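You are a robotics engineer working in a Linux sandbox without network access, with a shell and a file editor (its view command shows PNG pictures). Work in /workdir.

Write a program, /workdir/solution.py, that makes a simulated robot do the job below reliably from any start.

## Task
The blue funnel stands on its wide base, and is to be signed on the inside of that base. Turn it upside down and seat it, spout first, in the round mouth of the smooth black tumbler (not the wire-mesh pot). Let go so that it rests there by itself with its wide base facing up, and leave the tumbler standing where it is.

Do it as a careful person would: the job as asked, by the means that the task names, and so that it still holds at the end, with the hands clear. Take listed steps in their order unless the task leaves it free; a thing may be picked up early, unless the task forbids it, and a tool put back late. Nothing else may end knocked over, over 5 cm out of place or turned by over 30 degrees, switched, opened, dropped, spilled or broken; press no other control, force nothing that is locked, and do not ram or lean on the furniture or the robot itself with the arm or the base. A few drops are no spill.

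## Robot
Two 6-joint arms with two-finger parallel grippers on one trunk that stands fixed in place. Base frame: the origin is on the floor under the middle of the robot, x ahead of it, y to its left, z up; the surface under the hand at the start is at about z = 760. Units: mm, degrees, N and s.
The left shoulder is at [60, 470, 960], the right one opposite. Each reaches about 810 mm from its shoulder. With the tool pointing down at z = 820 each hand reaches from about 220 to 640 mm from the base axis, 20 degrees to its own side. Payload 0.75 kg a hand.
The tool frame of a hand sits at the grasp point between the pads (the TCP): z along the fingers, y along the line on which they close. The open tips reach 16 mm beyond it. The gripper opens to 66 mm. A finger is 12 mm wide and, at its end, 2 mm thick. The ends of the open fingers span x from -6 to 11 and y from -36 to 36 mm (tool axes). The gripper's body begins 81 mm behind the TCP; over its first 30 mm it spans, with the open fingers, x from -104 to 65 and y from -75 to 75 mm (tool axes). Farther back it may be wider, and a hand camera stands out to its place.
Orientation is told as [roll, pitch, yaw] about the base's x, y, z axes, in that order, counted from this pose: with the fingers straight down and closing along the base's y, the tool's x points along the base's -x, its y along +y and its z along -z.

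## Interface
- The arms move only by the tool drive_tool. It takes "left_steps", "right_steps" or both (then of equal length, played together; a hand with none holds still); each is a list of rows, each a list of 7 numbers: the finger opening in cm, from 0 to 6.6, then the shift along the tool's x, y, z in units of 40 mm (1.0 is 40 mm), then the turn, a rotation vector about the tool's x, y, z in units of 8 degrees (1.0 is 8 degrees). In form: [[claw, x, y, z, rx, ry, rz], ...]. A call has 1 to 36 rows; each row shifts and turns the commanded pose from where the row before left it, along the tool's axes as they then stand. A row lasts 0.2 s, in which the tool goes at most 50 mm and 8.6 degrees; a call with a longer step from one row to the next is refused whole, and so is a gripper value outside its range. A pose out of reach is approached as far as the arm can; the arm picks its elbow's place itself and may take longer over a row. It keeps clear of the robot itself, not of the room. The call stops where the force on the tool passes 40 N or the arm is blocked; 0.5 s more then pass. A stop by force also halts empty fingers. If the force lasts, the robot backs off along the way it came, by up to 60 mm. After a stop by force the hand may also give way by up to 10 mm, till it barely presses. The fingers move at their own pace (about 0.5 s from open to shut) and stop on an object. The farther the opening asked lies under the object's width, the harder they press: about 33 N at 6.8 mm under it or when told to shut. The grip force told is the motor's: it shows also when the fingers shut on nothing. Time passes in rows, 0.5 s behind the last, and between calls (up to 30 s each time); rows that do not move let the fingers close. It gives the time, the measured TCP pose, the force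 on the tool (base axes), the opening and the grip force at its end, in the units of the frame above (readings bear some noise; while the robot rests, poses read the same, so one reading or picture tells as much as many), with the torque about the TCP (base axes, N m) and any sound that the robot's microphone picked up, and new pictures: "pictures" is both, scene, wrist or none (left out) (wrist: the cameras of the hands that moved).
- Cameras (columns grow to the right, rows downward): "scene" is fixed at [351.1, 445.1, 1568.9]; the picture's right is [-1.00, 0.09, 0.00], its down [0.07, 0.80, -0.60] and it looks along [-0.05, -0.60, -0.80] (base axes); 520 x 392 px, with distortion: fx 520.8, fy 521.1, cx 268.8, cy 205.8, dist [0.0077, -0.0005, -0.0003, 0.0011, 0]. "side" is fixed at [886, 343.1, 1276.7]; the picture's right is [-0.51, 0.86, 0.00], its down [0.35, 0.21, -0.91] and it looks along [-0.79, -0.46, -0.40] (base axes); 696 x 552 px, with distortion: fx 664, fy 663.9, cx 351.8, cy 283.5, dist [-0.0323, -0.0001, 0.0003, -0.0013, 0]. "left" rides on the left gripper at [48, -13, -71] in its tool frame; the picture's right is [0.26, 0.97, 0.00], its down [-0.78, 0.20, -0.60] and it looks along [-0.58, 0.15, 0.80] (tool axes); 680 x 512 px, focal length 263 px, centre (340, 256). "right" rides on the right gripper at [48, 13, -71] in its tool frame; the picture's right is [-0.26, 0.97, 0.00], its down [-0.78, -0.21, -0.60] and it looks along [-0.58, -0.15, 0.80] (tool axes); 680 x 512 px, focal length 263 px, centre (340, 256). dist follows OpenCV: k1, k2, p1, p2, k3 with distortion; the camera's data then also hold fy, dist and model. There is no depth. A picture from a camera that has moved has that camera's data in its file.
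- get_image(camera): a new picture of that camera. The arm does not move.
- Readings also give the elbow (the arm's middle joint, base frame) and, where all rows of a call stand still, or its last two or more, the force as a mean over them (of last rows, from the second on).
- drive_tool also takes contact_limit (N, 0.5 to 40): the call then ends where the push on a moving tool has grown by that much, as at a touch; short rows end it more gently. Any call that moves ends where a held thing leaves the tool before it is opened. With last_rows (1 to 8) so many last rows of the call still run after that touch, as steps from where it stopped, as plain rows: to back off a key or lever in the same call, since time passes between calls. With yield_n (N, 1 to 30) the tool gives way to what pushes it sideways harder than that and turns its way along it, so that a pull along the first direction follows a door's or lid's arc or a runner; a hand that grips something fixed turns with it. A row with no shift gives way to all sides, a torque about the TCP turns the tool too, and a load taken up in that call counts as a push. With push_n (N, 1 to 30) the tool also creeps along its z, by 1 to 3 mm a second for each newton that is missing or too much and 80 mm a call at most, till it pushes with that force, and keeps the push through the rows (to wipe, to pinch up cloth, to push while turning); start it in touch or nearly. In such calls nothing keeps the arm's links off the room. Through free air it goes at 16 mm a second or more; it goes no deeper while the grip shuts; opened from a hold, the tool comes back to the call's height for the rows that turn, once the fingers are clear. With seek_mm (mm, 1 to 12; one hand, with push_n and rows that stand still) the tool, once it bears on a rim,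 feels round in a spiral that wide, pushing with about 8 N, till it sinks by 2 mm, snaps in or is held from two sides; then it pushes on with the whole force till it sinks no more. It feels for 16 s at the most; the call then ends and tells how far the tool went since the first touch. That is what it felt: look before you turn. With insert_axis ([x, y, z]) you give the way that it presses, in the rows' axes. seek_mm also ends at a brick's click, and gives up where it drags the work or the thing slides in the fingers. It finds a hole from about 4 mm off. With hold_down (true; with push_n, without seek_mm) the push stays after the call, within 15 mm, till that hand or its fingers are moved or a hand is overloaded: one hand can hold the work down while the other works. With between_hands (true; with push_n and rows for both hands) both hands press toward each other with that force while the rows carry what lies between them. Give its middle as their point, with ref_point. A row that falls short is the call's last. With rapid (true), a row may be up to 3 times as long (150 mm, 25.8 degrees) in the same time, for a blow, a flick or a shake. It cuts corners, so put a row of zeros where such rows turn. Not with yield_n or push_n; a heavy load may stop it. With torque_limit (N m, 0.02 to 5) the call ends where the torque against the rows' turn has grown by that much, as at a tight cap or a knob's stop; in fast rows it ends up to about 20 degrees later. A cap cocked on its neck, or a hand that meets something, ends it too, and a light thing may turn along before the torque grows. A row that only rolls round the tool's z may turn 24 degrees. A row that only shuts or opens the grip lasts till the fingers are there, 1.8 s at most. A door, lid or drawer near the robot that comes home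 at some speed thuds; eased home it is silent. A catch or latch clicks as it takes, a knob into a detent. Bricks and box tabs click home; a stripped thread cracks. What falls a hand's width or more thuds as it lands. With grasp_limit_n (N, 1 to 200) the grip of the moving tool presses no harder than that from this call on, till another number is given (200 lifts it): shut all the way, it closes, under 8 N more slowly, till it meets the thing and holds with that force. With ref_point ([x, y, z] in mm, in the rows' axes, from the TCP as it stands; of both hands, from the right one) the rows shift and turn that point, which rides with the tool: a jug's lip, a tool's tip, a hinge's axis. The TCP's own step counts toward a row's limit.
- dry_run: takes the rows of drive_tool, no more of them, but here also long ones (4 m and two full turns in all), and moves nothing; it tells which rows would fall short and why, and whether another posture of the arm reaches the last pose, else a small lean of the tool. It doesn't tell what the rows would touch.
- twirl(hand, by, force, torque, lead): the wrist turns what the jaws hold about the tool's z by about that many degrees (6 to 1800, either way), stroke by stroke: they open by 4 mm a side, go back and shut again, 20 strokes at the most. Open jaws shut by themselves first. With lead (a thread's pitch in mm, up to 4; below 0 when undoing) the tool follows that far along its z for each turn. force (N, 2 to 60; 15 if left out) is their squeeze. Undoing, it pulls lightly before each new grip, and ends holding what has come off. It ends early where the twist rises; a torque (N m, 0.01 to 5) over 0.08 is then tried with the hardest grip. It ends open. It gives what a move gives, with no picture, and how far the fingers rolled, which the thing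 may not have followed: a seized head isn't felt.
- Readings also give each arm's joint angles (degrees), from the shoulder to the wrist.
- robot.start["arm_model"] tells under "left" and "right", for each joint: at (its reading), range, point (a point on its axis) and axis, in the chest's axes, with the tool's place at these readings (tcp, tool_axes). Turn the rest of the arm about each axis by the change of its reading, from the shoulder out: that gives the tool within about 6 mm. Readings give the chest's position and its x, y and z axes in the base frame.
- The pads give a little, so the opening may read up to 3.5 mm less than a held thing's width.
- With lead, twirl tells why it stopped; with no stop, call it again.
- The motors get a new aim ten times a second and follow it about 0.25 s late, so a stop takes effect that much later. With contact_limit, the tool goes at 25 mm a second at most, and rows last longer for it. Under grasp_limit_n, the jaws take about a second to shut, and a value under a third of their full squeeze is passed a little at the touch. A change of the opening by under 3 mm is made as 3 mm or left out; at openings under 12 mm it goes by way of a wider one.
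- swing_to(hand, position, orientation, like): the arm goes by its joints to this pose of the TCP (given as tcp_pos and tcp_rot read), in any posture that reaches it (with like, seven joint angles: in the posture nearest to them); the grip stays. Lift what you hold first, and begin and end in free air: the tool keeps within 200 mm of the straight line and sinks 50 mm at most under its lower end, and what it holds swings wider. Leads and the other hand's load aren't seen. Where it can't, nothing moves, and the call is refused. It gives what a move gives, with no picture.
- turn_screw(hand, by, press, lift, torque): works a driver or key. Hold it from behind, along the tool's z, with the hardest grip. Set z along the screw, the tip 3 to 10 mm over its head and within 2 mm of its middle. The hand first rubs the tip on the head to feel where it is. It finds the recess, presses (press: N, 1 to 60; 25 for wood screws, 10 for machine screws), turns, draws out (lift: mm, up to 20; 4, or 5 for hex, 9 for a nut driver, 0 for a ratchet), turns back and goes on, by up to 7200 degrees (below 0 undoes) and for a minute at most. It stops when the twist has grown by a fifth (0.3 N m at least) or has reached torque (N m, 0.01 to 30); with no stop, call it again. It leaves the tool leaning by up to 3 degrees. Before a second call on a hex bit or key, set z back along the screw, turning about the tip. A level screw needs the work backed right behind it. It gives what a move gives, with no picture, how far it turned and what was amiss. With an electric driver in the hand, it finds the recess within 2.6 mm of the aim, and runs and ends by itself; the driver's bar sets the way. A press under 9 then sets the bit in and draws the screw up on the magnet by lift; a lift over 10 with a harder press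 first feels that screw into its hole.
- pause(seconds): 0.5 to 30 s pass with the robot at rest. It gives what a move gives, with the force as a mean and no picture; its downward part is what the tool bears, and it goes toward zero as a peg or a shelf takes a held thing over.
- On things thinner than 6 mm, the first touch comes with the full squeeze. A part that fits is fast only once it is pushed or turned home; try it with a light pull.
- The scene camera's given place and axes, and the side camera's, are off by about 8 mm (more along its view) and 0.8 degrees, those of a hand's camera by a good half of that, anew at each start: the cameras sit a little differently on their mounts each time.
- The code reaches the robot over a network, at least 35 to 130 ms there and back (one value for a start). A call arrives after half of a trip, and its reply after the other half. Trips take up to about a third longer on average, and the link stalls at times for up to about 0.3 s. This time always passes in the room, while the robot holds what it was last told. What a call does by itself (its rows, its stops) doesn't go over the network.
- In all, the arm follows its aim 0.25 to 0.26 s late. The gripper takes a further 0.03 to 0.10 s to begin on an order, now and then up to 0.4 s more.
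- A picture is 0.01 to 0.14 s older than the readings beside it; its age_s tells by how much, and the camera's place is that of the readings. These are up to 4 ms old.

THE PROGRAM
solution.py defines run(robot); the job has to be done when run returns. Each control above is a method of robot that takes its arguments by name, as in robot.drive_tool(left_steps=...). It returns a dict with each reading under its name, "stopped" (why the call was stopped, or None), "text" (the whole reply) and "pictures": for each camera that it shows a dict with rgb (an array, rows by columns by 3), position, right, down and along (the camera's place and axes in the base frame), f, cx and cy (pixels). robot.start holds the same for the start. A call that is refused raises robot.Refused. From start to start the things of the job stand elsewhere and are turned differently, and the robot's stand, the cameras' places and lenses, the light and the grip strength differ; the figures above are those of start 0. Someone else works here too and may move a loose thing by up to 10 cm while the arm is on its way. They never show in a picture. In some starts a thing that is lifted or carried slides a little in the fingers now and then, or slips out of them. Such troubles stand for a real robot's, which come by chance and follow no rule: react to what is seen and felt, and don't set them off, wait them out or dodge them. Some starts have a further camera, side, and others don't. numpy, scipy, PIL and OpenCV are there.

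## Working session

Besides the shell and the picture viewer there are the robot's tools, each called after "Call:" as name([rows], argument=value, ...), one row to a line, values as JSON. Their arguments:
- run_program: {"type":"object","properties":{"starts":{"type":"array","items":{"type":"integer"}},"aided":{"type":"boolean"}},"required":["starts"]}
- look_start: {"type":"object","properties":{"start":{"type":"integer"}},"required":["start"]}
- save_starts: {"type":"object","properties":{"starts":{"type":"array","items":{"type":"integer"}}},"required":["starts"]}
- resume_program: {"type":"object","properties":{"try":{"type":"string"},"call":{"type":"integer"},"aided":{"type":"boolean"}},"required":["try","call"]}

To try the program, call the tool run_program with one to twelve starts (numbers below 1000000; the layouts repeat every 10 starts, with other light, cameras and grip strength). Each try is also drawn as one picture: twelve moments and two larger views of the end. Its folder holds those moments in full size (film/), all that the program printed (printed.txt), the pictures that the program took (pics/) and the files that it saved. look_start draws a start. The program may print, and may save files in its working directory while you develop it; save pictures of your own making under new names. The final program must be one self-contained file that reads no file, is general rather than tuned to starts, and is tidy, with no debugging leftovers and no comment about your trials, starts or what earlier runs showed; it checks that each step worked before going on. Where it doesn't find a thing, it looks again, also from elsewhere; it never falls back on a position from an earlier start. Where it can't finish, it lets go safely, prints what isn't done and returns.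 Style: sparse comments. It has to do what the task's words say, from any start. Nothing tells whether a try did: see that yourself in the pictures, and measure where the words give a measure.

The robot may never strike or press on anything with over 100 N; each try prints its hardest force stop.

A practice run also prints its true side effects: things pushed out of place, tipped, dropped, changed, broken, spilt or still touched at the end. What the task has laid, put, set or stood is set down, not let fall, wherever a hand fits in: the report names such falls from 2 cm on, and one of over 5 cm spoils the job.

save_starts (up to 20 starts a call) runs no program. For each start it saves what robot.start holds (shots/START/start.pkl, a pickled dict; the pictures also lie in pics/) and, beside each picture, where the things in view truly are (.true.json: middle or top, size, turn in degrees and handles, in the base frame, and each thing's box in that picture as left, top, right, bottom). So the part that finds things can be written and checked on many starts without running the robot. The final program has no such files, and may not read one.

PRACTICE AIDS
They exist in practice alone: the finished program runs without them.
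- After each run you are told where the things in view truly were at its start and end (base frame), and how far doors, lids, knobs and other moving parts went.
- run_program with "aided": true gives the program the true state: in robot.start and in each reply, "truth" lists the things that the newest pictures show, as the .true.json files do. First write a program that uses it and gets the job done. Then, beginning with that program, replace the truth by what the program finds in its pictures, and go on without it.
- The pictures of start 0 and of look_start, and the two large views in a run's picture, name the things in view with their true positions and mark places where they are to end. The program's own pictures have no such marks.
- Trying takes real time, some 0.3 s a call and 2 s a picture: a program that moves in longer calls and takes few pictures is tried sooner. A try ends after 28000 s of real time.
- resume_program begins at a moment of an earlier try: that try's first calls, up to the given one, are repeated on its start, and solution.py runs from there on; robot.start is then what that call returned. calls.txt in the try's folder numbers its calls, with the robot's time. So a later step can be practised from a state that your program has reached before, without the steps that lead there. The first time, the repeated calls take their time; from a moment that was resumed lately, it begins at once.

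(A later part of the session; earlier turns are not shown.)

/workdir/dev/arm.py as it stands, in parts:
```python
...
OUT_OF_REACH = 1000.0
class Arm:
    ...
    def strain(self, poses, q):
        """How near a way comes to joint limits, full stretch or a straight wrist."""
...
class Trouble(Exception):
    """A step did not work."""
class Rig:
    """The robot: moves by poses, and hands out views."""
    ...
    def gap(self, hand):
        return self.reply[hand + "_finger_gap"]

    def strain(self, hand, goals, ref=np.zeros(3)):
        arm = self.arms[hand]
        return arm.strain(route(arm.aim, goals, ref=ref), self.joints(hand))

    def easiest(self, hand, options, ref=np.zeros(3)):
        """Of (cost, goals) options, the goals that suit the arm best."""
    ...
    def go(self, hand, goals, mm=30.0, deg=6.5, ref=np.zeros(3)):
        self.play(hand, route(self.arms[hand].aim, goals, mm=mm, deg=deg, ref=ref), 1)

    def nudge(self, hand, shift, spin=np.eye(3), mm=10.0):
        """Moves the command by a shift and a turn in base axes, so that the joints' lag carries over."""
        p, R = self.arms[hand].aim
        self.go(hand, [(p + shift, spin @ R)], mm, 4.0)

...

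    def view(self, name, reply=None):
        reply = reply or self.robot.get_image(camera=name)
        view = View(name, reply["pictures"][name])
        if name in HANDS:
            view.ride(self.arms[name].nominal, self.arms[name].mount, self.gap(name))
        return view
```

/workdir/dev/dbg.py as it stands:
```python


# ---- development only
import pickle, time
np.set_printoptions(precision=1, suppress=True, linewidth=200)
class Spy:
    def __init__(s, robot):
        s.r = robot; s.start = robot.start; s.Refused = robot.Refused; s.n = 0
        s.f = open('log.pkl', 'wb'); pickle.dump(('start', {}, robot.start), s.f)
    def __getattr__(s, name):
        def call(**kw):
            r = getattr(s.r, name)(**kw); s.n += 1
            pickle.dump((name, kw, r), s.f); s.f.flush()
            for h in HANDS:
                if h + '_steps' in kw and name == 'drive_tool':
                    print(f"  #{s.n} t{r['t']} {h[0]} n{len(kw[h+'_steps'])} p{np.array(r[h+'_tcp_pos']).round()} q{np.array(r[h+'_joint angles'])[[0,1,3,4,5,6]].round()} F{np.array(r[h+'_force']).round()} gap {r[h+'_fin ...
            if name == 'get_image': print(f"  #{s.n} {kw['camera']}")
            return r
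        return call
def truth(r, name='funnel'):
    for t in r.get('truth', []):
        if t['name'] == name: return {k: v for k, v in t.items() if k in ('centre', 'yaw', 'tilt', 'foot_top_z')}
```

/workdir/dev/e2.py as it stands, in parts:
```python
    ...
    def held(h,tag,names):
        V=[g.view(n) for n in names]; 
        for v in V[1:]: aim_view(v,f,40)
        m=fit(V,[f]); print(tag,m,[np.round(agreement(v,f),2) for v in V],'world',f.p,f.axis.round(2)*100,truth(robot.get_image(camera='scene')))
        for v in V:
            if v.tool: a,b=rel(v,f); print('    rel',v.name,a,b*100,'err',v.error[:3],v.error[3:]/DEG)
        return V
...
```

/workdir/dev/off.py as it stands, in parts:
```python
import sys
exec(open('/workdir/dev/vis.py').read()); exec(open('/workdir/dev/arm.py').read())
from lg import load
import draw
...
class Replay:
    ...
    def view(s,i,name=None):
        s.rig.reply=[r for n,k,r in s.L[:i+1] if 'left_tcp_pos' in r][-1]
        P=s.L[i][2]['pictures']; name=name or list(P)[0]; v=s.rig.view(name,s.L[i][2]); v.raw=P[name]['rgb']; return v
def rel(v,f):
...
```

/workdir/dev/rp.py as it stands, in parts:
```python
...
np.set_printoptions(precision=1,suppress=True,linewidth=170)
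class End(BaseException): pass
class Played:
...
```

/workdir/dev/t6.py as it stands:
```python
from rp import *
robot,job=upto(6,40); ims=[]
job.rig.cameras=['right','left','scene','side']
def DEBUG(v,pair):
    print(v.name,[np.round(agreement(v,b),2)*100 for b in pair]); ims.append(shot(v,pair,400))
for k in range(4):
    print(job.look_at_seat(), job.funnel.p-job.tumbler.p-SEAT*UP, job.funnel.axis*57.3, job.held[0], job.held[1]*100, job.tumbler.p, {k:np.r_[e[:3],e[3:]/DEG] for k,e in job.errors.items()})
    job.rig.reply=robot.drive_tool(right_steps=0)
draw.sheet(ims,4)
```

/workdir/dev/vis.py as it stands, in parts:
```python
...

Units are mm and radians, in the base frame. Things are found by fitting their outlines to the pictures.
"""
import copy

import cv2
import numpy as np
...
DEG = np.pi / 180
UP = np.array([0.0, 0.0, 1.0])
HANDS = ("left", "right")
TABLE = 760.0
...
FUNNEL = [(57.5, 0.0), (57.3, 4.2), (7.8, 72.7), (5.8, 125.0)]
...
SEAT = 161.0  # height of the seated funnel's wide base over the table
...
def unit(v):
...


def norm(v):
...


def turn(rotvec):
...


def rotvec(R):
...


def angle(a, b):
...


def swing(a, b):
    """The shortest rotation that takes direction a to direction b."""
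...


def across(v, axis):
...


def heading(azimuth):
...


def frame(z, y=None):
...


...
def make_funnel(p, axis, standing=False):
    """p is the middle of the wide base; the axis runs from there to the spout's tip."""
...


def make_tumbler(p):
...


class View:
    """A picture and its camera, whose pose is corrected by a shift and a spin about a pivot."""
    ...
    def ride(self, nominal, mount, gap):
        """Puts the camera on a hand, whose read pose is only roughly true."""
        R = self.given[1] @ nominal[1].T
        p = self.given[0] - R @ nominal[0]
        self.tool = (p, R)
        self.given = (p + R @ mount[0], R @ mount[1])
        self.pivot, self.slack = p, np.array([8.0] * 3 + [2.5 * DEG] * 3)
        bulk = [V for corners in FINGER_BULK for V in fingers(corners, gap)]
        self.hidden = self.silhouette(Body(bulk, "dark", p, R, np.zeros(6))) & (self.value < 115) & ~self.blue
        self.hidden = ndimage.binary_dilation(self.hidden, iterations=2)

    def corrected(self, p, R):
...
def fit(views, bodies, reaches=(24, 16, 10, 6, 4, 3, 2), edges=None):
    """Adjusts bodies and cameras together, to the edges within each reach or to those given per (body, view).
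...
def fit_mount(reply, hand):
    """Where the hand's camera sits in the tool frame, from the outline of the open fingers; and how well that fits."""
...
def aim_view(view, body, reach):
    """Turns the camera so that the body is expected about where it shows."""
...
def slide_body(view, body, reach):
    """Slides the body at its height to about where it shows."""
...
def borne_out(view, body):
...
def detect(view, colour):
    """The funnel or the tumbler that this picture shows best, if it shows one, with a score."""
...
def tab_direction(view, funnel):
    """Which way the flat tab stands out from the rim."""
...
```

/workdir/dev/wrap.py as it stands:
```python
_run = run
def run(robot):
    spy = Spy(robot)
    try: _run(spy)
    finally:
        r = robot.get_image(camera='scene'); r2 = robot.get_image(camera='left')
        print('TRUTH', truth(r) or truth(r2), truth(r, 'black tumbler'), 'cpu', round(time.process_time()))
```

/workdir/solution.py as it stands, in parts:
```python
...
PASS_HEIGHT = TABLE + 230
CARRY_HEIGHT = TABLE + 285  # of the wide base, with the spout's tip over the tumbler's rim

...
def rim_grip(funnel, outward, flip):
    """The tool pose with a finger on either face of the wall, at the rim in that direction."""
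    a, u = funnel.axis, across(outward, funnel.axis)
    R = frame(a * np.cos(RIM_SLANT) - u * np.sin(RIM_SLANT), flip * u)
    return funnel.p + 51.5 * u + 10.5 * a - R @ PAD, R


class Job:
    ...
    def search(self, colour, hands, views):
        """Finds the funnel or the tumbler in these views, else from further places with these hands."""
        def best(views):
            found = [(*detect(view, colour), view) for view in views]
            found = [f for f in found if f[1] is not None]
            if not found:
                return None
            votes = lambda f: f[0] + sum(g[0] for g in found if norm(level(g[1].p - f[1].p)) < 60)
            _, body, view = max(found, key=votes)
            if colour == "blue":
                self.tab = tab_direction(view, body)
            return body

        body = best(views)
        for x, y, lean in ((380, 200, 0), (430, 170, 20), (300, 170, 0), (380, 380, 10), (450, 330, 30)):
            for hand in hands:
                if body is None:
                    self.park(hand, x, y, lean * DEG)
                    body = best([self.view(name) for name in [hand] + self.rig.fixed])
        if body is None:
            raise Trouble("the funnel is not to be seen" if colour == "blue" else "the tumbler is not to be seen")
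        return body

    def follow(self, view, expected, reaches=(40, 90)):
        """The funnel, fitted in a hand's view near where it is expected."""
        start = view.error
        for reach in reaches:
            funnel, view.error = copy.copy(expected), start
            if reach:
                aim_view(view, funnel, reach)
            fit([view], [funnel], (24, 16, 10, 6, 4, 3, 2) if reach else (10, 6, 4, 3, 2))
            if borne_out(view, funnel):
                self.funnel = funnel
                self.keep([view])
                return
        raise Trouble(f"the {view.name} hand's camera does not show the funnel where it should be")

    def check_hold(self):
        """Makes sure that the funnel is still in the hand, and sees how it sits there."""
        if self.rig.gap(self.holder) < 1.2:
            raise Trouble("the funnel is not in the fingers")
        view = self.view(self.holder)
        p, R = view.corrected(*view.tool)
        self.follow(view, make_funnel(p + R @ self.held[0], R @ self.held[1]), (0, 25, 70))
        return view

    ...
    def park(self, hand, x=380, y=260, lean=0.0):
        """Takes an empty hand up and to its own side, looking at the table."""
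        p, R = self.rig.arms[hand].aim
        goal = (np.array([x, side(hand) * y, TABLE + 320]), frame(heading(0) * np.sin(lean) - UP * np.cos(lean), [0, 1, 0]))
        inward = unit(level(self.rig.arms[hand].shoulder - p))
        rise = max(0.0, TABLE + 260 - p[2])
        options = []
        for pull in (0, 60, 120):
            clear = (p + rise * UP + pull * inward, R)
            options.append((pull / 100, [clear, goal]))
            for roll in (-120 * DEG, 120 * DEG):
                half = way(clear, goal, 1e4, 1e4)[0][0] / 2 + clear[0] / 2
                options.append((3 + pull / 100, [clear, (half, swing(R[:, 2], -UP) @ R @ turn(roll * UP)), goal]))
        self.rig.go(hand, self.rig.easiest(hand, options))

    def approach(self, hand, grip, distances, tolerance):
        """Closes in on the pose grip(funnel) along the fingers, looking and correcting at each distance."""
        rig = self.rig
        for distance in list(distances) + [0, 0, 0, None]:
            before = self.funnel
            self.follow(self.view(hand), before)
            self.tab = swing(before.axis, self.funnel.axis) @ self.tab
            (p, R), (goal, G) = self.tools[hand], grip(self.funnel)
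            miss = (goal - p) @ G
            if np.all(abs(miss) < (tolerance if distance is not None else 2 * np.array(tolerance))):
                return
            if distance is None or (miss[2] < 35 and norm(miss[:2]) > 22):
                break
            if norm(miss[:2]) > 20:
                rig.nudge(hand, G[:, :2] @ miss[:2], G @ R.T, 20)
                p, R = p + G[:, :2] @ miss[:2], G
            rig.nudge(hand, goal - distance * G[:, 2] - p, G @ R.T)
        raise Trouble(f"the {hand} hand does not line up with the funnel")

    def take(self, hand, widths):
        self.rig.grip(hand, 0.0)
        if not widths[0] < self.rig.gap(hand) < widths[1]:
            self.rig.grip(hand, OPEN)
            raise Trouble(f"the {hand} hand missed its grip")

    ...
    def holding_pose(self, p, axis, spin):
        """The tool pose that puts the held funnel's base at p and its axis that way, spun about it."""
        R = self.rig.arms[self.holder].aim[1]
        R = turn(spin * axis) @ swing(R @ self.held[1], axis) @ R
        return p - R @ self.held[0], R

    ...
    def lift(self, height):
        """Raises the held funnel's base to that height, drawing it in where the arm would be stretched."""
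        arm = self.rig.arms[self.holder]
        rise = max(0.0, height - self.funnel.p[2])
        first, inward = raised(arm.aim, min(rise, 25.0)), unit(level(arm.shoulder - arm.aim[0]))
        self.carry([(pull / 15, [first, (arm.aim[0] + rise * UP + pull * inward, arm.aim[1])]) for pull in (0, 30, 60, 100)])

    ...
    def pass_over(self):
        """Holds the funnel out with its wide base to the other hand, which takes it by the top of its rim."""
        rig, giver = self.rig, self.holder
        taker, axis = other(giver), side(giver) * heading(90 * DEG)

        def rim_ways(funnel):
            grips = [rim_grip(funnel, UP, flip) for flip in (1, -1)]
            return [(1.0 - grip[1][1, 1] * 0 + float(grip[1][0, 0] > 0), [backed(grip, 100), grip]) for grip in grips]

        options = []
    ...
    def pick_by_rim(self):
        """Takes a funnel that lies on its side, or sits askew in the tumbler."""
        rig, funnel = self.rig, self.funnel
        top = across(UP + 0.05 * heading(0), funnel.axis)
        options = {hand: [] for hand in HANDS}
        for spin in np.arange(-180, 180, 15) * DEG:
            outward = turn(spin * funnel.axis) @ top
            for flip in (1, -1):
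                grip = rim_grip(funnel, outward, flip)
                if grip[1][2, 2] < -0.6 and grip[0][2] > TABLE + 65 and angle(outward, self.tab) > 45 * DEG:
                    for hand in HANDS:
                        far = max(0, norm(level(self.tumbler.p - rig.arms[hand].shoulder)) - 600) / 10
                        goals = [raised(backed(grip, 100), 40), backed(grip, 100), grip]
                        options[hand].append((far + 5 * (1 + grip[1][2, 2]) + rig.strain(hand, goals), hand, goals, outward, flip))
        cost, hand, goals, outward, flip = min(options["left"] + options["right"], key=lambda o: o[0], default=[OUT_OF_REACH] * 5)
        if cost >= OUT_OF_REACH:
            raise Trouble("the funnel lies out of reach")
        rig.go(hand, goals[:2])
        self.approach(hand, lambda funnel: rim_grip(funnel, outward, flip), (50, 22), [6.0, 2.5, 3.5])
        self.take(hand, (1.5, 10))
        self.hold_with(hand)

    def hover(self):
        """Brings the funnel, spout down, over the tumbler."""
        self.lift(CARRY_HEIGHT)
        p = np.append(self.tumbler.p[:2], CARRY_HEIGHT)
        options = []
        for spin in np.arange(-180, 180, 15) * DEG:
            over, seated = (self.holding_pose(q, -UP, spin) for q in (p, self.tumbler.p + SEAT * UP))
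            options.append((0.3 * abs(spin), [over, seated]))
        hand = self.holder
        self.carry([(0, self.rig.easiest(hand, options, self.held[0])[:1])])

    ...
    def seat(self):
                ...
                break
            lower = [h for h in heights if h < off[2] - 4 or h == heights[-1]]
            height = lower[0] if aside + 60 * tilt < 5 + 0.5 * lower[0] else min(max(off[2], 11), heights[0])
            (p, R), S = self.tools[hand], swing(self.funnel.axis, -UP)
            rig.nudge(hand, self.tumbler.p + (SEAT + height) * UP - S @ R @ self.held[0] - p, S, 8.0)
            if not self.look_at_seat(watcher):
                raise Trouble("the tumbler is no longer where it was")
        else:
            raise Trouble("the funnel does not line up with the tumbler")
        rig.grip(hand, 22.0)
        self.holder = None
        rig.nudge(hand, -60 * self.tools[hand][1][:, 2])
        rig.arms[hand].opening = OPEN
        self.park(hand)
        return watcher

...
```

View /workdir/pics/v.png

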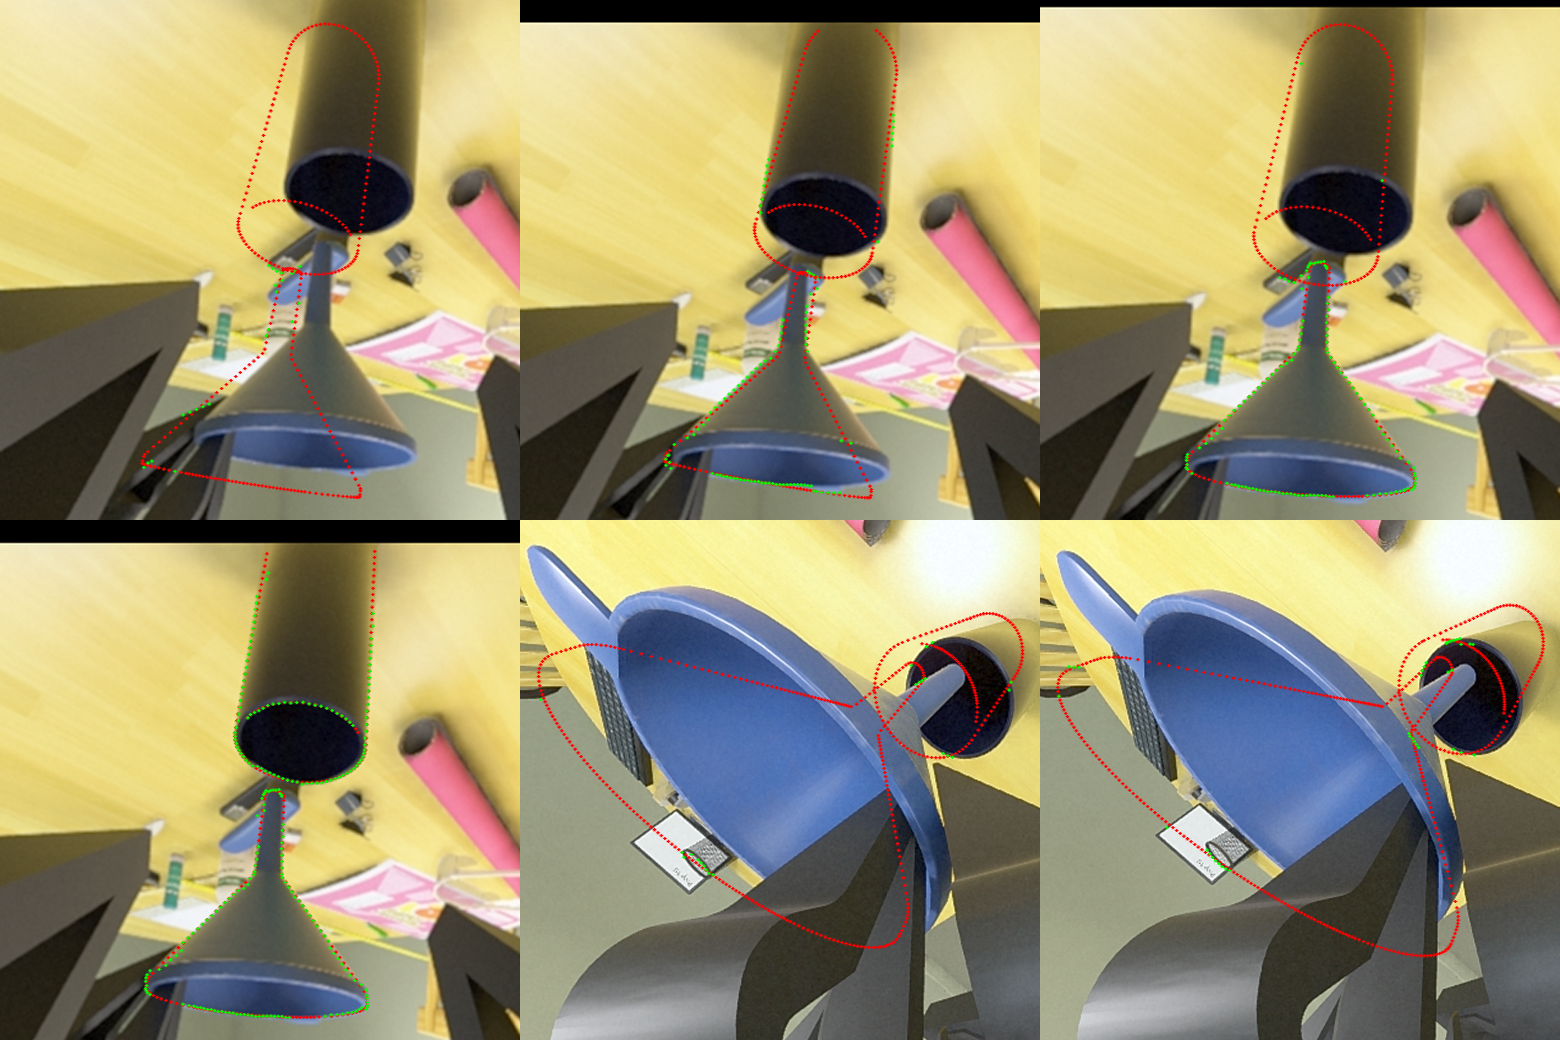

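```bash
cd /workdir/dev; sed -i 's/^for k in range(4):/import rp; rp.DEBUG=DEBUG\nfor k in range(4):/' t6.py; sed -i 's/\[2.5 \* DEG\] \* 3/[3.5 * DEG] * 3/' vis.py; python t6.py
```

```text
end log over
right [array([44., 59., 99.]), array([45., 36., 95.])]
left [array([76., 73., 99.]), array([ 72.,  79., 100.])]
scene [array([ 77.,  76., 100.]), array([ 36.,  31., 100.])]
side [array([ 88.,  85., 100.]), array([ 75.,  84., 100.])]
met [('right', 0, 376, 443), ('left', 0, 322, 362), ('left', 1, 314, 329), ('scene', 0, 149, 163), ('side', 0, 423, 447), ('side', 1, 314, 314)]
True [ -2.2  -9.7 108. ] [  3.3  -5.7 -56.9] [  3.3 -46.8  13. ] [-0.  48.3 87.6] [486.5 -49.6 760. ] {'left': array([ -4.5, -10. ,   3.9,  -0.9,  -6.2,  -2.5]), 'right': array([ 2. ,  9.6, -2.4, -4.9, -4.2, -0.9]), 'scene': array([-2. ,  1.5,  6.2,  0.2,  0.3,  0. ]), 'side': array([ 4.3, -1.9, -9.1,  0.1,  0.3, -0.2])}
right [array([44., 57., 99.]), array([30., 24., 89.])]
left [array([ 86.,  83., 100.]), array([ 71.,  76., 100.])]
scene [array([ 80.,  80., 100.]), array([ 42.,  36., 100.])]
side [array([ 85.,  82., 100.]), array([ 77.,  86., 100.])]
met [('right', 0, 409, 489), ('left', 0, 390, 431), ('left', 1, 314, 323), ('scene', 0, 128, 159), ('side', 0, 403, 406), ('side', 1, 326, 326)]
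True [ -1.6  -0.1 107.8] [ -0.8   1.6 -57.3] [  3.7 -48.2  14.6] [-0.8 47.9 87.8] [484.3 -49.1 760. ] {'left': array([-0.8, -5.8,  1.8, -1.3, -6.4, -5.3]), 'right': array([-0.6,  7. , -3.1, -4.7, -3.1,  1.4]), 'scene': array([-1.9, -0.2,  6.7,  0.2,  0.3,  0.1]), 'side': array([  3.5,  -1.2, -11. ,   0.3,   0.4,  -0. ])}
right [array([48., 63., 99.]), array([32., 25., 95.])]
left [array([ 75.,  73., 100.]), array([ 71.,  77., 100.])]
scene [array([ 81.,  80., 100.]), array([ 40.,  34., 100.])]
side [array([ 88.,  84., 100.]), array([ 79.,  88., 100.])]
met [('right', 0, 425, 510), ('left', 0, 291, 380), ('left', 1, 316, 316), ('scene', 0, 147, 161), ('side', 0, 399, 423), ('side', 1, 329, 329)]
True [ -0.9   0.2 105.2] [  0.2   1.  -57.3] [  3.7 -48.1  14.5] [-0.5 47.7 87.9] [482.5 -48.4 760. ] {'left': array([ 1.3, -5.7, -1.2, -1.7, -6.5, -6.2]), 'right': array([-2.7,  8.9, -3. , -4.2, -2.3,  1.4]), 'scene': array([-1.8, -1.1,  5.8,  0.4,  0.4,  0.1]), 'side': array([  3.4,  -2.4, -10.2,   0.3,   0.5,  -0. ])}
right [array([47., 63., 99.]), array([47., 37., 96.])]
left [array([54., 52., 98.]), array([ 71.,  76., 100.])]
scene [array([ 77.,  74., 100.]), array([ 44.,  38., 100.])]
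side [array([ 88.,  85., 100.]), array([ 76.,  86., 100.])]
met [('right', 0, 420, 513), ('left', 0, 120, 305), ('left', 1, 305, 314), ('scene', 0, 139, 161), ('side', 0, 403, 429), ('side', 1, 320, 320)]
True [ -6.6   4.1 101.7] [  2.6  -0.5 -57.2] [  3.7 -48.2  14.5] [-0.7 47.8 87.8] [479.7 -48.5 760. ] {'left': array([  9. ,  -3.7,  -3.6,  -1.8,  -6.4, -10. ]), 'right': array([-7.5, 10.8, -2.5, -3.4, -2.7, -0.3]), 'scene': array([-3.5, -2.2,  6.6,  0.4,  0.5,  0.2]), 'side': array([  2.4,  -5.4, -10.3,   0.6,   0.4,   0.1])}
```

View /workdir/pics/v.png

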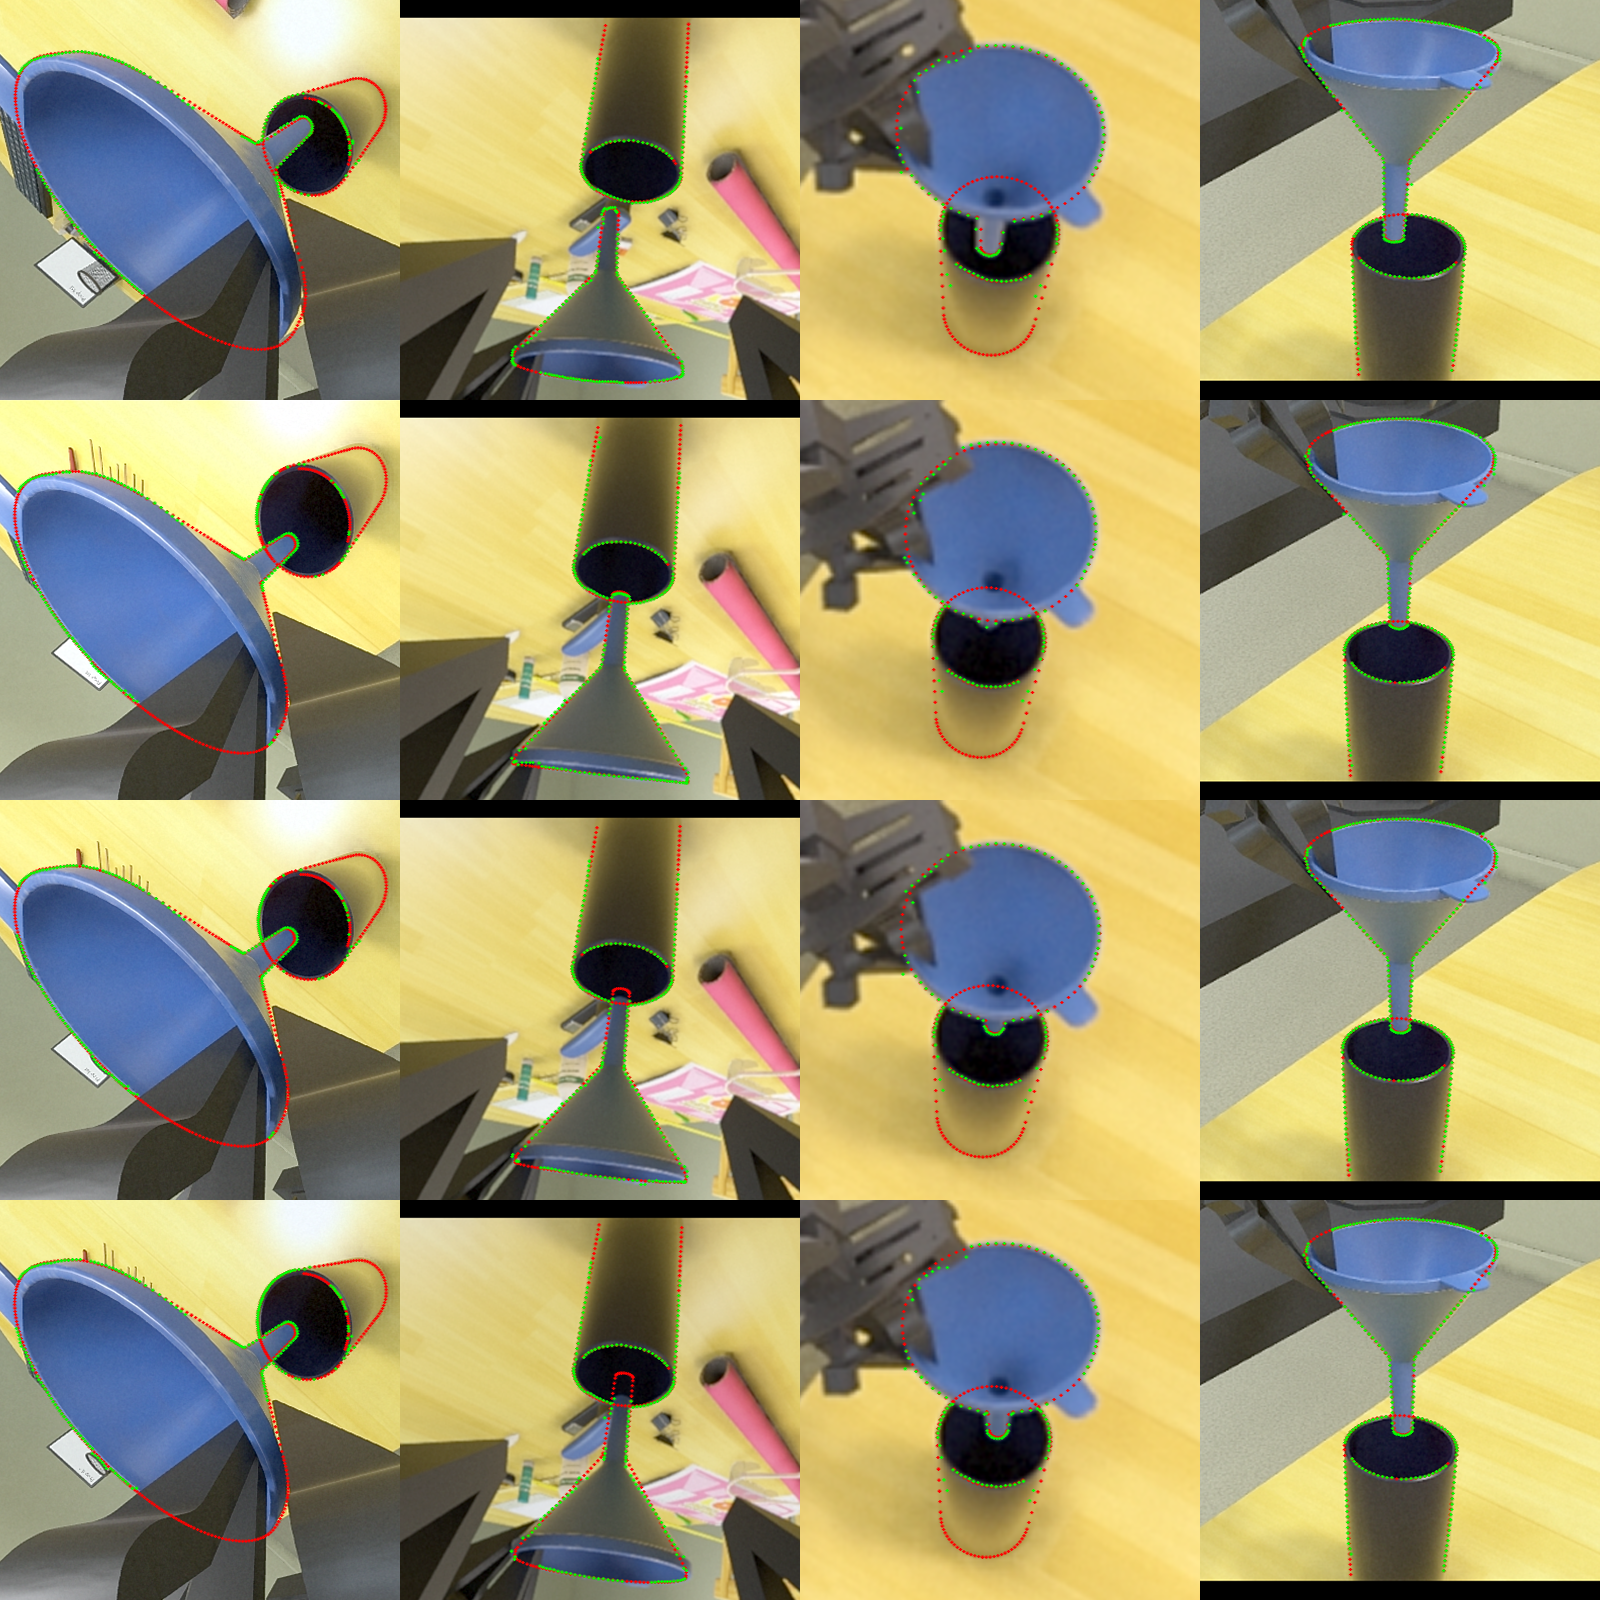

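```bash
cd /workdir/dev; cat > job.py <<'E'


# ---------------------------------------------------------------- the job

OPEN = 66.0
PAD = np.array([2.7, 0.0, 0.0])  # middle of the pads in the tool frame
SPOUT_GRIP = 96.0  # height of the pads over the wide base
RIM_SLANT = 31 * DEG  # between the fingers on the rim and the funnel's axis
PASS_HEIGHT = TABLE + 230
CARRY_HEIGHT = TABLE + 285  # of the wide base, with the spout's tip over the tumbler's rim


def other(hand):
    return HANDS[hand == "left"]


def side(hand):
    return 1.0 if hand == "left" else -1.0


def level(v):
    return v * [1, 1, 0]


def backed(pose, distance):
    return pose[0] - distance * pose[1][:, 2], pose[1]


def raised(pose, height):
    return pose[0] + height * UP, pose[1]


def spout_grip(funnel, R):
    return funnel.p + SPOUT_GRIP * funnel.axis - R @ PAD, R


def rim_grip(funnel, outward, flip):
    """The tool pose with a finger on either face of the wall, at the rim in that direction."""
    a, u = funnel.axis, across(outward, funnel.axis)
    R = frame(a * np.cos(RIM_SLANT) - u * np.sin(RIM_SLANT), flip * u)
    return funnel.p + 51.5 * u + 10.5 * a - R @ PAD, R


class Job:
    def __init__(self, robot):
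        self.rig = Rig(robot)
        self.funnel = self.tumbler = self.tab = self.spot = None
        self.holder = None
        self.held = self.held_tab = None  # the funnel's base and axis, and its tab, in the holder's tool frame
        self.errors = {}  # each camera's last correction
        self.tools = {}  # each hand's pose as last seen

    # ---- seeing

    def calibrate(self):
        rig = self.rig
        for hand, arm in rig.arms.items():
            reply = rig.robot.start
            for x in (None, 400, 480):
                if x:
                    self.park(hand, x)
                    reply = dict(rig.reply, pictures=rig.robot.get_image(camera=hand)["pictures"])
                mount, met = fit_mount(reply, hand)
                if met > 380:
                    arm.mount = mount
                    break

    def view(self, name):
        view = self.rig.view(name)
        view.error = self.errors.get(name, view.error)
        return view

    def keep(self, views):
        for view in views:
            self.errors[view.name] = view.error
            if view.tool:
                self.tools[view.name] = view.corrected(*view.tool)
            if view.name == self.holder:
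                p, R = self.tools[view.name]
                axis = self.funnel.axis @ R
                self.held_tab = swing(self.held[1], axis) @ self.held_tab
                self.held = ((self.funnel.p - p) @ R, axis)

    def search(self, colour, views):
        """Finds the funnel or the tumbler in these views, else from further places with the free hands."""
        def best(views):
            found = [(*detect(view, colour), view) for view in views]
            found = [f for f in found if f[1] is not None]
            if not found:
                return None
            _, body, view = max(found, key=lambda f: sum(g[0] for g in found + [f] if norm(g[1].p - f[1].p) < 60))
            if colour == "blue":
                self.tab = tab_direction(view, body)
            return body

        body = best(views)
        for x, y, lean in ((380, 200, 0), (430, 170, 20), (300, 170, 0), (380, 380, 10), (450, 330, 30)):
            for hand in HANDS:
                if body is None and hand != self.holder:
                    self.park(hand, x, y, lean * DEG)
                    body = best([self.view(name) for name in [hand] + self.rig.fixed])
        if body is None:
            raise Trouble("the funnel is not to be seen" if colour == "blue" else "the tumbler is not to be seen")
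        return body

    def follow(self, view, guesses, reaches=(40, 90)):
        """Fits the funnel in a hand's view, near one of the poses in which it is expected."""
        start = view.error
        for guess, reach in itertools.product(guesses, reaches):
            funnel, view.error = copy.copy(guess), start
            if reach:
                aim_view(view, funnel, reach)
            fit([view], [funnel], (24, 16, 10, 6, 4, 3, 2) if reach else (10, 6, 4, 3, 2))
            if borne_out(view, funnel):
                self.funnel = funnel
                self.keep([view])
                return
        raise Trouble(f"the {view.name} hand's camera does not show the funnel where it should be")

    def is_gripping(self, hand):
        return 1.2 < self.rig.gap(hand) < 26

    def check_hold(self):
        """Makes sure that the funnel is still in the hand, and sees how it sits there."""
        if not self.is_gripping(self.holder):
            raise Trouble("the funnel is no longer in the fingers")
        view = self.view(self.holder)
        p, R = view.corrected(*view.tool)
        pivots = [R @ turn([0, a * DEG, 0]) for a in (0, 20, -20, 40, -40, 65, -65)]
        self.follow(view, [make_funnel(p + S @ self.held[0], S @ self.held[1]) for S in pivots], (0, 25, 70))
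        return view

    def look_at_seat(self):
        """Fits funnel and tumbler in each view, then in all together. False unless some view bears out both."""
        views = [self.check_hold()] if self.holder else []
        views += [self.view(name) for name in self.rig.cameras if name != self.holder]
        bodies, edges = [make_funnel(self.funnel.p, self.funnel.axis), make_tumbler(self.tumbler.p)], {}
        for j, view in enumerate(views):
            funnel, tumbler = pair = [copy.copy(body) for body in bodies]
            if view.name != self.holder:
                aim_view(view, funnel, 50 if view.tool else 25)
                fit([view], [funnel], (24, 16, 10, 6, 4, 3, 2) if view.tool else (10, 6, 4, 3, 2))
            slide_body(view, tumbler, 30 if view.tool else 15)
            fit([view], pair, (12, 8, 5, 3, 2))
            edges.update({(i, j): view.edges(body, 2) for i, body in enumerate(pair) if borne_out(view, body)})
            DEBUG(view, pair)  # dev
        if not any((0, j) in edges and (1, j) in edges for j in range(len(views))):
            return False
        met = fit(views, bodies, (100, 30, 10, 4, 2, 2), edges)
        print('    met', [(views[j].name, i, int(met[i, j]), int(e[3].sum())) for (i, j), e in edges.items()])  # dev
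        self.funnel, self.tumbler = bodies
        self.keep([view for j, view in enumerate(views) if (0, j) in edges])
        print('    seat', self.off_seat(), 'axis', self.funnel.axis / DEG, 'held', self.held[0], self.held[1] * 100, 'tumbler', self.tumbler.p)  # dev
        return True

    def off_seat(self):
        return self.funnel.p - self.tumbler.p - SEAT * UP

    def is_seated(self):
        off = self.off_seat()
        return angle(self.funnel.axis, -UP) < 8 * DEG and abs(off[2]) < 8 and norm(off[:2]) < 14

    # ---- moving

    def park(self, hand, x=380, y=260, lean=0.0):
        """Takes an empty hand up and to its own side, looking at the table."""
        arm = self.rig.arms[hand]
        p, R = arm.aim
        goal = np.array([x, side(hand) * y, TABLE + 320]), frame([np.sin(lean), 0, -np.cos(lean)], [0, 1, 0])
        inward = unit(level(arm.shoulder - p))
        options = []
        for pull in (0, 60, 120):
            clear = (p + max(0.0, TABLE + 260 - p[2]) * UP + pull * inward, R)
            options.append((pull / 100, [clear, goal]))
            for roll in (-120 * DEG, 120 * DEG):
                midway = ((clear[0] + goal[0]) / 2, swing(R[:, 2], -UP) @ R @ turn(roll * UP))
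                options.append((3 + pull / 100, [clear, midway, goal]))
        arm.opening = OPEN
        self.rig.go(hand, self.rig.easiest(hand, options))

    def let_go(self, hand):
        """Opens the hand, draws it back along its fingers and parks it."""
        rig = self.rig
        if hand == self.holder:
            self.holder = None
        if rig.arms[hand].opening < OPEN:
            rig.grip(hand, OPEN)
        p, R = rig.pose(hand)
        if self.funnel and norm(p - self.funnel.p - 40 * self.funnel.axis) < 130:
            rig.nudge(hand, -70 * self.tools.get(hand, (p, R))[1][:, 2], mm=15)
        self.park(hand)

    def approach(self, hand, grip, distances, tolerance):
        """Closes in on the pose grip(funnel) along the fingers, looking and correcting at each distance."""
        rig = self.rig
        for distance in list(distances) + [0, 0, 0, None]:
            before = self.funnel
            self.follow(self.view(hand), [before])
            self.tab = swing(before.axis, self.funnel.axis) @ self.tab
            (p, R), (goal, G) = self.tools[hand], grip(self.funnel)
            miss = (goal - p) @ G
            print('    miss', miss, rotvec(R.T @ G) / DEG)  # dev
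            if np.all(abs(miss) < np.array(tolerance) * (2 if distance is None else 1)):
                return
            if distance is None or (miss[2] < 35 and norm(miss[:2]) > 22):
                break
            if norm(miss[:2]) > 20:
                rig.nudge(hand, G[:, :2] @ miss[:2], G @ R.T, 20)
                p, R = p + G[:, :2] @ miss[:2], G
            rig.nudge(hand, goal - distance * G[:, 2] - p, G @ R.T)
        raise Trouble(f"the {hand} hand does not line up with the funnel")

    def take(self, hand, widths):
        self.rig.grip(hand, 0.0)
        if not widths[0] < self.rig.gap(hand) < widths[1]:
            raise Trouble(f"the {hand} hand missed its grip")
        p, R = self.tools[hand]
        self.holder, self.held, self.held_tab = hand, ((self.funnel.p - p) @ R, self.funnel.axis @ R), self.tab @ R

    def holds_spout(self):
        return self.held[0] @ self.held[1] < -50

    def holding_pose(self, p, axis, spin):
        """The tool pose that puts the held funnel's base at p and its axis that way, spun about it."""
        R = self.rig.arms[self.holder].aim[1]
        R = turn(spin * axis) @ swing(R @ self.held[1], axis) @ R
        return p - R @ self.held[0], R

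    def carry(self, options):
        hand = self.holder
        self.rig.go(hand, self.rig.easiest(hand, options, self.held[0]), 25.0, 6.0, self.held[0])
        self.check_hold()

    def lift(self, height):
        """Raises the held funnel's base to that height, drawing it in where the arm would be stretched."""
        arm, rise = self.rig.arms[self.holder], height - self.funnel.p[2]
        if rise > 15:
            inward = unit(level(arm.shoulder - arm.aim[0]))
            first = raised(arm.aim, rise if self.funnel.axis[2] < -0.7 else min(rise, 25.0))
            self.carry([(pull / 15, [first, (arm.aim[0] + rise * UP + pull * inward, arm.aim[1])]) for pull in (0, 30, 60, 100)])

    # ---- steps

    def survey(self):
        """With both hands empty, finds the tumbler and the funnel, which may have come to lie in it."""
        if self.tumbler and self.funnel and norm(self.off_seat()[:2]) < 100:
            self.funnel = make_funnel(self.tumbler.p + SEAT * UP, -UP)
            watcher = max(HANDS, key=lambda hand: self.reach(hand, self.tumbler))
            self.watch(watcher)
            if self.look_at_seat():
                self.tab = tab_direction(self.view(watcher), self.funnel)
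                self.park(watcher)
                return
            self.park(watcher)
        views = [self.view(name) for name in self.rig.cameras]
        self.tumbler = self.search("dark", views)
        self.funnel = self.search("blue", views)
        self.spot = self.funnel.p
        print('    found', self.funnel.p, self.funnel.axis, 'tab', self.tab, 'tumbler', self.tumbler.p)  # dev

    def reach(self, hand, body):
        return norm(level(body.p - self.rig.arms[hand].shoulder))

    def pick_by_spout(self):
        rig = self.rig
        hand = min(HANDS, key=lambda h: max(self.reach(h, self.funnel) / 620, self.reach(other(h), self.tumbler) / 700))
        self.park(other(hand))
        out = unit(level(self.funnel.p - rig.arms[hand].shoulder))
        options = []
        for lean in np.array([0, 10, 20, 30, 40]) * DEG:
            grip = spout_grip(self.funnel, frame(out * np.sin(lean) - UP * np.cos(lean), np.cross(UP, out)))
            options.append((lean / (8 * DEG), [backed(grip, 110), grip]))
        above, (_, R) = rig.easiest(hand, options)
        rig.go(hand, [above])
        view = self.view(hand)
        self.follow(view, [self.funnel])
        self.tab = tab_direction(view, self.funnel)
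        self.approach(hand, lambda funnel: spout_grip(funnel, R), (55, 28), [2.5, 4.0, 5.0])
        self.take(hand, (9, 24))

    def pick_by_rim(self):
        """Takes a funnel that lies on its side, or sits askew in the tumbler."""
        rig, funnel = self.rig, self.funnel
        top = across(UP + 0.05 * heading(0), funnel.axis)
        options = []
        for hand, spin, flip in itertools.product(HANDS, np.arange(-180, 180, 15) * DEG, (1, -1)):
            outward = turn(spin * funnel.axis) @ top
            grip = rim_grip(funnel, outward, flip)
            if grip[1][2, 2] < -0.6 and grip[0][2] > TABLE + 65 and angle(outward, self.tab) > 45 * DEG:
                goals = [raised(backed(grip, 100), 40), backed(grip, 100), grip]
                cost = max(0, self.reach(hand, self.tumbler) - 600) / 10 + 5 * (1 + grip[1][2, 2])
                options.append((cost + rig.strain(hand, goals), hand, goals, outward, flip))
        cost, hand, goals, outward, flip = min(options, key=lambda option: option[0], default=[OUT_OF_REACH] * 5)
        if cost >= OUT_OF_REACH:
            raise Trouble("the funnel lies out of reach")
        self.park(other(hand))
        rig.go(hand, goals[:2])
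        self.funnel = make_funnel(funnel.p, funnel.axis)
        self.approach(hand, lambda funnel: rim_grip(funnel, outward, flip), (50, 22), [6.0, 2.5, 3.5])
        self.take(hand, (1.5, 10))

    def pass_over(self):
        """Holds the funnel out with its wide base to the other hand, which takes it by the top of its rim."""
        rig, giver = self.rig, self.holder
        taker, axis = other(giver), side(giver) * heading(90 * DEG)

        def rim_ways(funnel):
            grips = [rim_grip(funnel, UP, flip) for flip in (1, -1)]
            return [(float(grip[1][0, 0] > 0), [backed(grip, 100), grip]) for grip in grips]

        self.lift(TABLE + 155)
        options = []
        for x, y in itertools.product((400, 440, 480), (-60, 0, 60, 110)):
            p = np.array([x, side(giver) * y, PASS_HEIGHT])
            cost = min(cost + rig.strain(taker, goals) for cost, goals in rim_ways(make_funnel(p, axis)))
            cost += max(0, 170 - norm(level(p - self.tumbler.p))) / 40 + max(0, self.tumbler.p[0] - x) / 30
            for spin in np.arange(-150, 151, 15) * DEG:
                pose = self.holding_pose(p, axis, spin)
                if angle(pose[1] @ self.held_tab, UP) > 55 * DEG:
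                    options.append((cost + 3 * (1 - abs(pose[1][2, 1])) + 0.3 * abs(spin), [pose]))
        self.carry(options)
        standoff, (_, R) = rig.easiest(taker, rim_ways(self.funnel))
        rig.go(taker, [backed(standoff, 40), standoff])
        self.check_hold()
        self.tab = self.tools[giver][1] @ self.held_tab
        self.approach(taker, lambda funnel: rim_grip(funnel, UP, np.sign(R[2, 1])), (50, 22), [6.0, 2.5, 3.5])
        given = self.held, self.held_tab
        self.take(taker, (1.5, 10))
        try:
            self.check_hold()
        except Trouble:
            self.holder, (self.held, self.held_tab) = giver, given
            raise
        self.let_go(giver)
        self.check_hold()

    def hover(self):
        """Brings the funnel, spout down, over the tumbler."""
        self.lift(CARRY_HEIGHT)
        p = np.append(self.tumbler.p[:2], CARRY_HEIGHT)
        options = []
        for spin in np.arange(-180, 180, 15) * DEG:
            over, seated = (self.holding_pose(q, -UP, spin) for q in (p, self.tumbler.p + SEAT * UP))
            options.append((0.3 * abs(spin), [over, seated]))
        self.carry([(0, self.rig.easiest(self.holder, options, self.held[0])[:1])])

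    def watch(self, hand):
        """Sets a free hand's camera to see the tumbler's mouth, and what is over it, from the side."""
        arm, target = self.rig.arms[hand], self.tumbler.p + 160 * UP
        out = unit(level(target - arm.shoulder))
        options = []
        for distance, swerve, dip in itertools.product((300, 350, 410), (0, 15, -15, 30, -30), (36, 30)):
            ahead = turn(swerve * DEG * UP) @ out
            sight, z = (ahead * np.cos(d * DEG) - UP * np.sin(d * DEG) for d in (dip, dip + 18))
            R = frame(z, np.cross(UP, ahead))
            cost = distance / 30 + abs(swerve) / 30 - dip / 6
            options.append((cost, [(target - distance * sight - R @ arm.mount[0], R)]))
        self.rig.go(hand, self.rig.easiest(hand, options))

    def seat(self):
        """Lowers the funnel into the tumbler's mouth, looking and correcting on the way, and lets go."""
        rig, hand = self.rig, self.holder
        self.hover()
        self.watch(other(hand))
        heights = [60, 28, 12, 1.5]
        for _ in range(12):
            if not self.look_at_seat():
                self.lift(CARRY_HEIGHT)
                self.tumbler = self.search("dark", [self.view(name) for name in rig.cameras])
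                raise Trouble("the tumbler was not where it had been seen")
            off = self.off_seat()
            aside, tilt = norm(off[:2]), angle(self.funnel.axis, -UP)
            if off[2] < 4.5 and aside < 4 and tilt < 4 * DEG:
                return self.let_go(hand)
            lower = next((h for h in heights if h < off[2] - 5), heights[-1])
            height = lower if aside + 60 * tilt < 6 + 0.5 * lower else max(off[2] - 4, heights[-2])
            (p, R), S = self.tools[hand], swing(self.funnel.axis, -UP)
            rig.nudge(hand, self.tumbler.p + (SEAT + height) * UP - S @ R @ self.held[0] - p, S, 8.0)
        raise Trouble("the funnel does not line up with the tumbler")

    def set_down(self):
        """Lays the held funnel back on the table, where it was found."""
        (rim, _), (tip, length) = FUNNEL[0], FUNNEL[-1]
        dip = np.arctan2(rim - tip, length)
        rests = [(UP, 0.0)] if self.holds_spout() else [
            (heading(a) * np.cos(dip) - UP * np.sin(dip), rim * np.cos(dip)) for a in np.arange(12) * 30 * DEG]
        self.lift(CARRY_HEIGHT)
        options = []
        for (axis, height), spin in itertools.product(rests, np.arange(-180, 180, 30) * DEG):
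            pose = self.holding_pose(np.append(self.spot[:2], TABLE + height + 4), axis, spin)
            if pose[1][2, 2] < -0.6 and pose[0][2] > TABLE + 65:
                options.append((5 * (1 + pose[1][2, 2]), [raised(pose, 170), pose]))
        hand = self.holder
        self.rig.go(hand, self.rig.easiest(hand, options, self.held[0]), 15.0, 6.0, self.held[0])
        self.let_go(hand)

    def attempt(self):
        """Goes on from the present state. True once the funnel is seen to rest in its seat."""
        if not self.holder:
            self.survey()
            if self.is_seated():
                return True
            if self.funnel.axis[2] > 0.9:
                self.pick_by_spout()
            else:
                self.pick_by_rim()
        self.check_hold()
        if self.holds_spout():
            self.pass_over()
        self.seat()
        return self.look_at_seat() and self.is_seated()

    def clear_hands(self):
        """Parks every hand that does not hold the funnel."""
        if self.holder and not self.is_gripping(self.holder):
            self.holder = None
        for hand in HANDS:
            if hand != self.holder:
                self.let_go(hand)

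    def run(self):
        def tried(step):
            try:
                return step()
            except (Trouble, self.rig.robot.Refused) as trouble:
                print("Trouble:", trouble)

        tried(self.calibrate)
        for count in range(1, 13):
            done = tried(self.attempt)
            tried(self.clear_hands)
            if done:
                return print("The funnel rests in the tumbler.")
            if self.holder and count % 4 == 0:
                tried(self.set_down)
        print("Not done: the funnel is not seated in the tumbler.")


def run(robot):
    Job(robot).run()
E
python - <<'E'
s=open('vis.py').read()
s=s.replace("import copy\n","import copy\nimport itertools\n")
open('vis.py','w').write(s)
s=open('arm.py').read()
s=s.replace('''    def view(self, name, reply=None):
        reply = reply or self.robot.get_image(camera=name)
        view = View(name, reply["pictures"][name])
''','''    def view(self, name):
        view = View(name, self.robot.get_image(camera=name)["pictures"][name])
''')
open('arm.py','w').write(s)
s=open('off.py').read()
s=s.replace("v=s.rig.view(name,s.L[i][2]);","s.get_image=lambda camera: s.L[i][2]; v=s.rig.view(name);")
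open('off.py','w').write(s)
s=open('dbg.py').read()
s+="\ndef DEBUG(*a): pass\n"
s=s.replace("""if name == 'get_image': print(f"  #{s.n} {kw['camera']}")""","""if name == 'get_image': print(f"  #{s.n} {kw['camera']}", end='')""")
open('dbg.py','w').write(s)
s=open('rp.py').read()
s=s.replace("class End(","def DEBUG(*a): pass\nclass End(")
open('rp.py','w').write(s)
E
cat > mk.sh <<'E'
cd /workdir/dev; cat vis.py arm.py job.py dbg.py wrap.py > ../solution.py; python -m py_compile ../solution.py && echo built
E
sh mk.sh
```

```text
built
```

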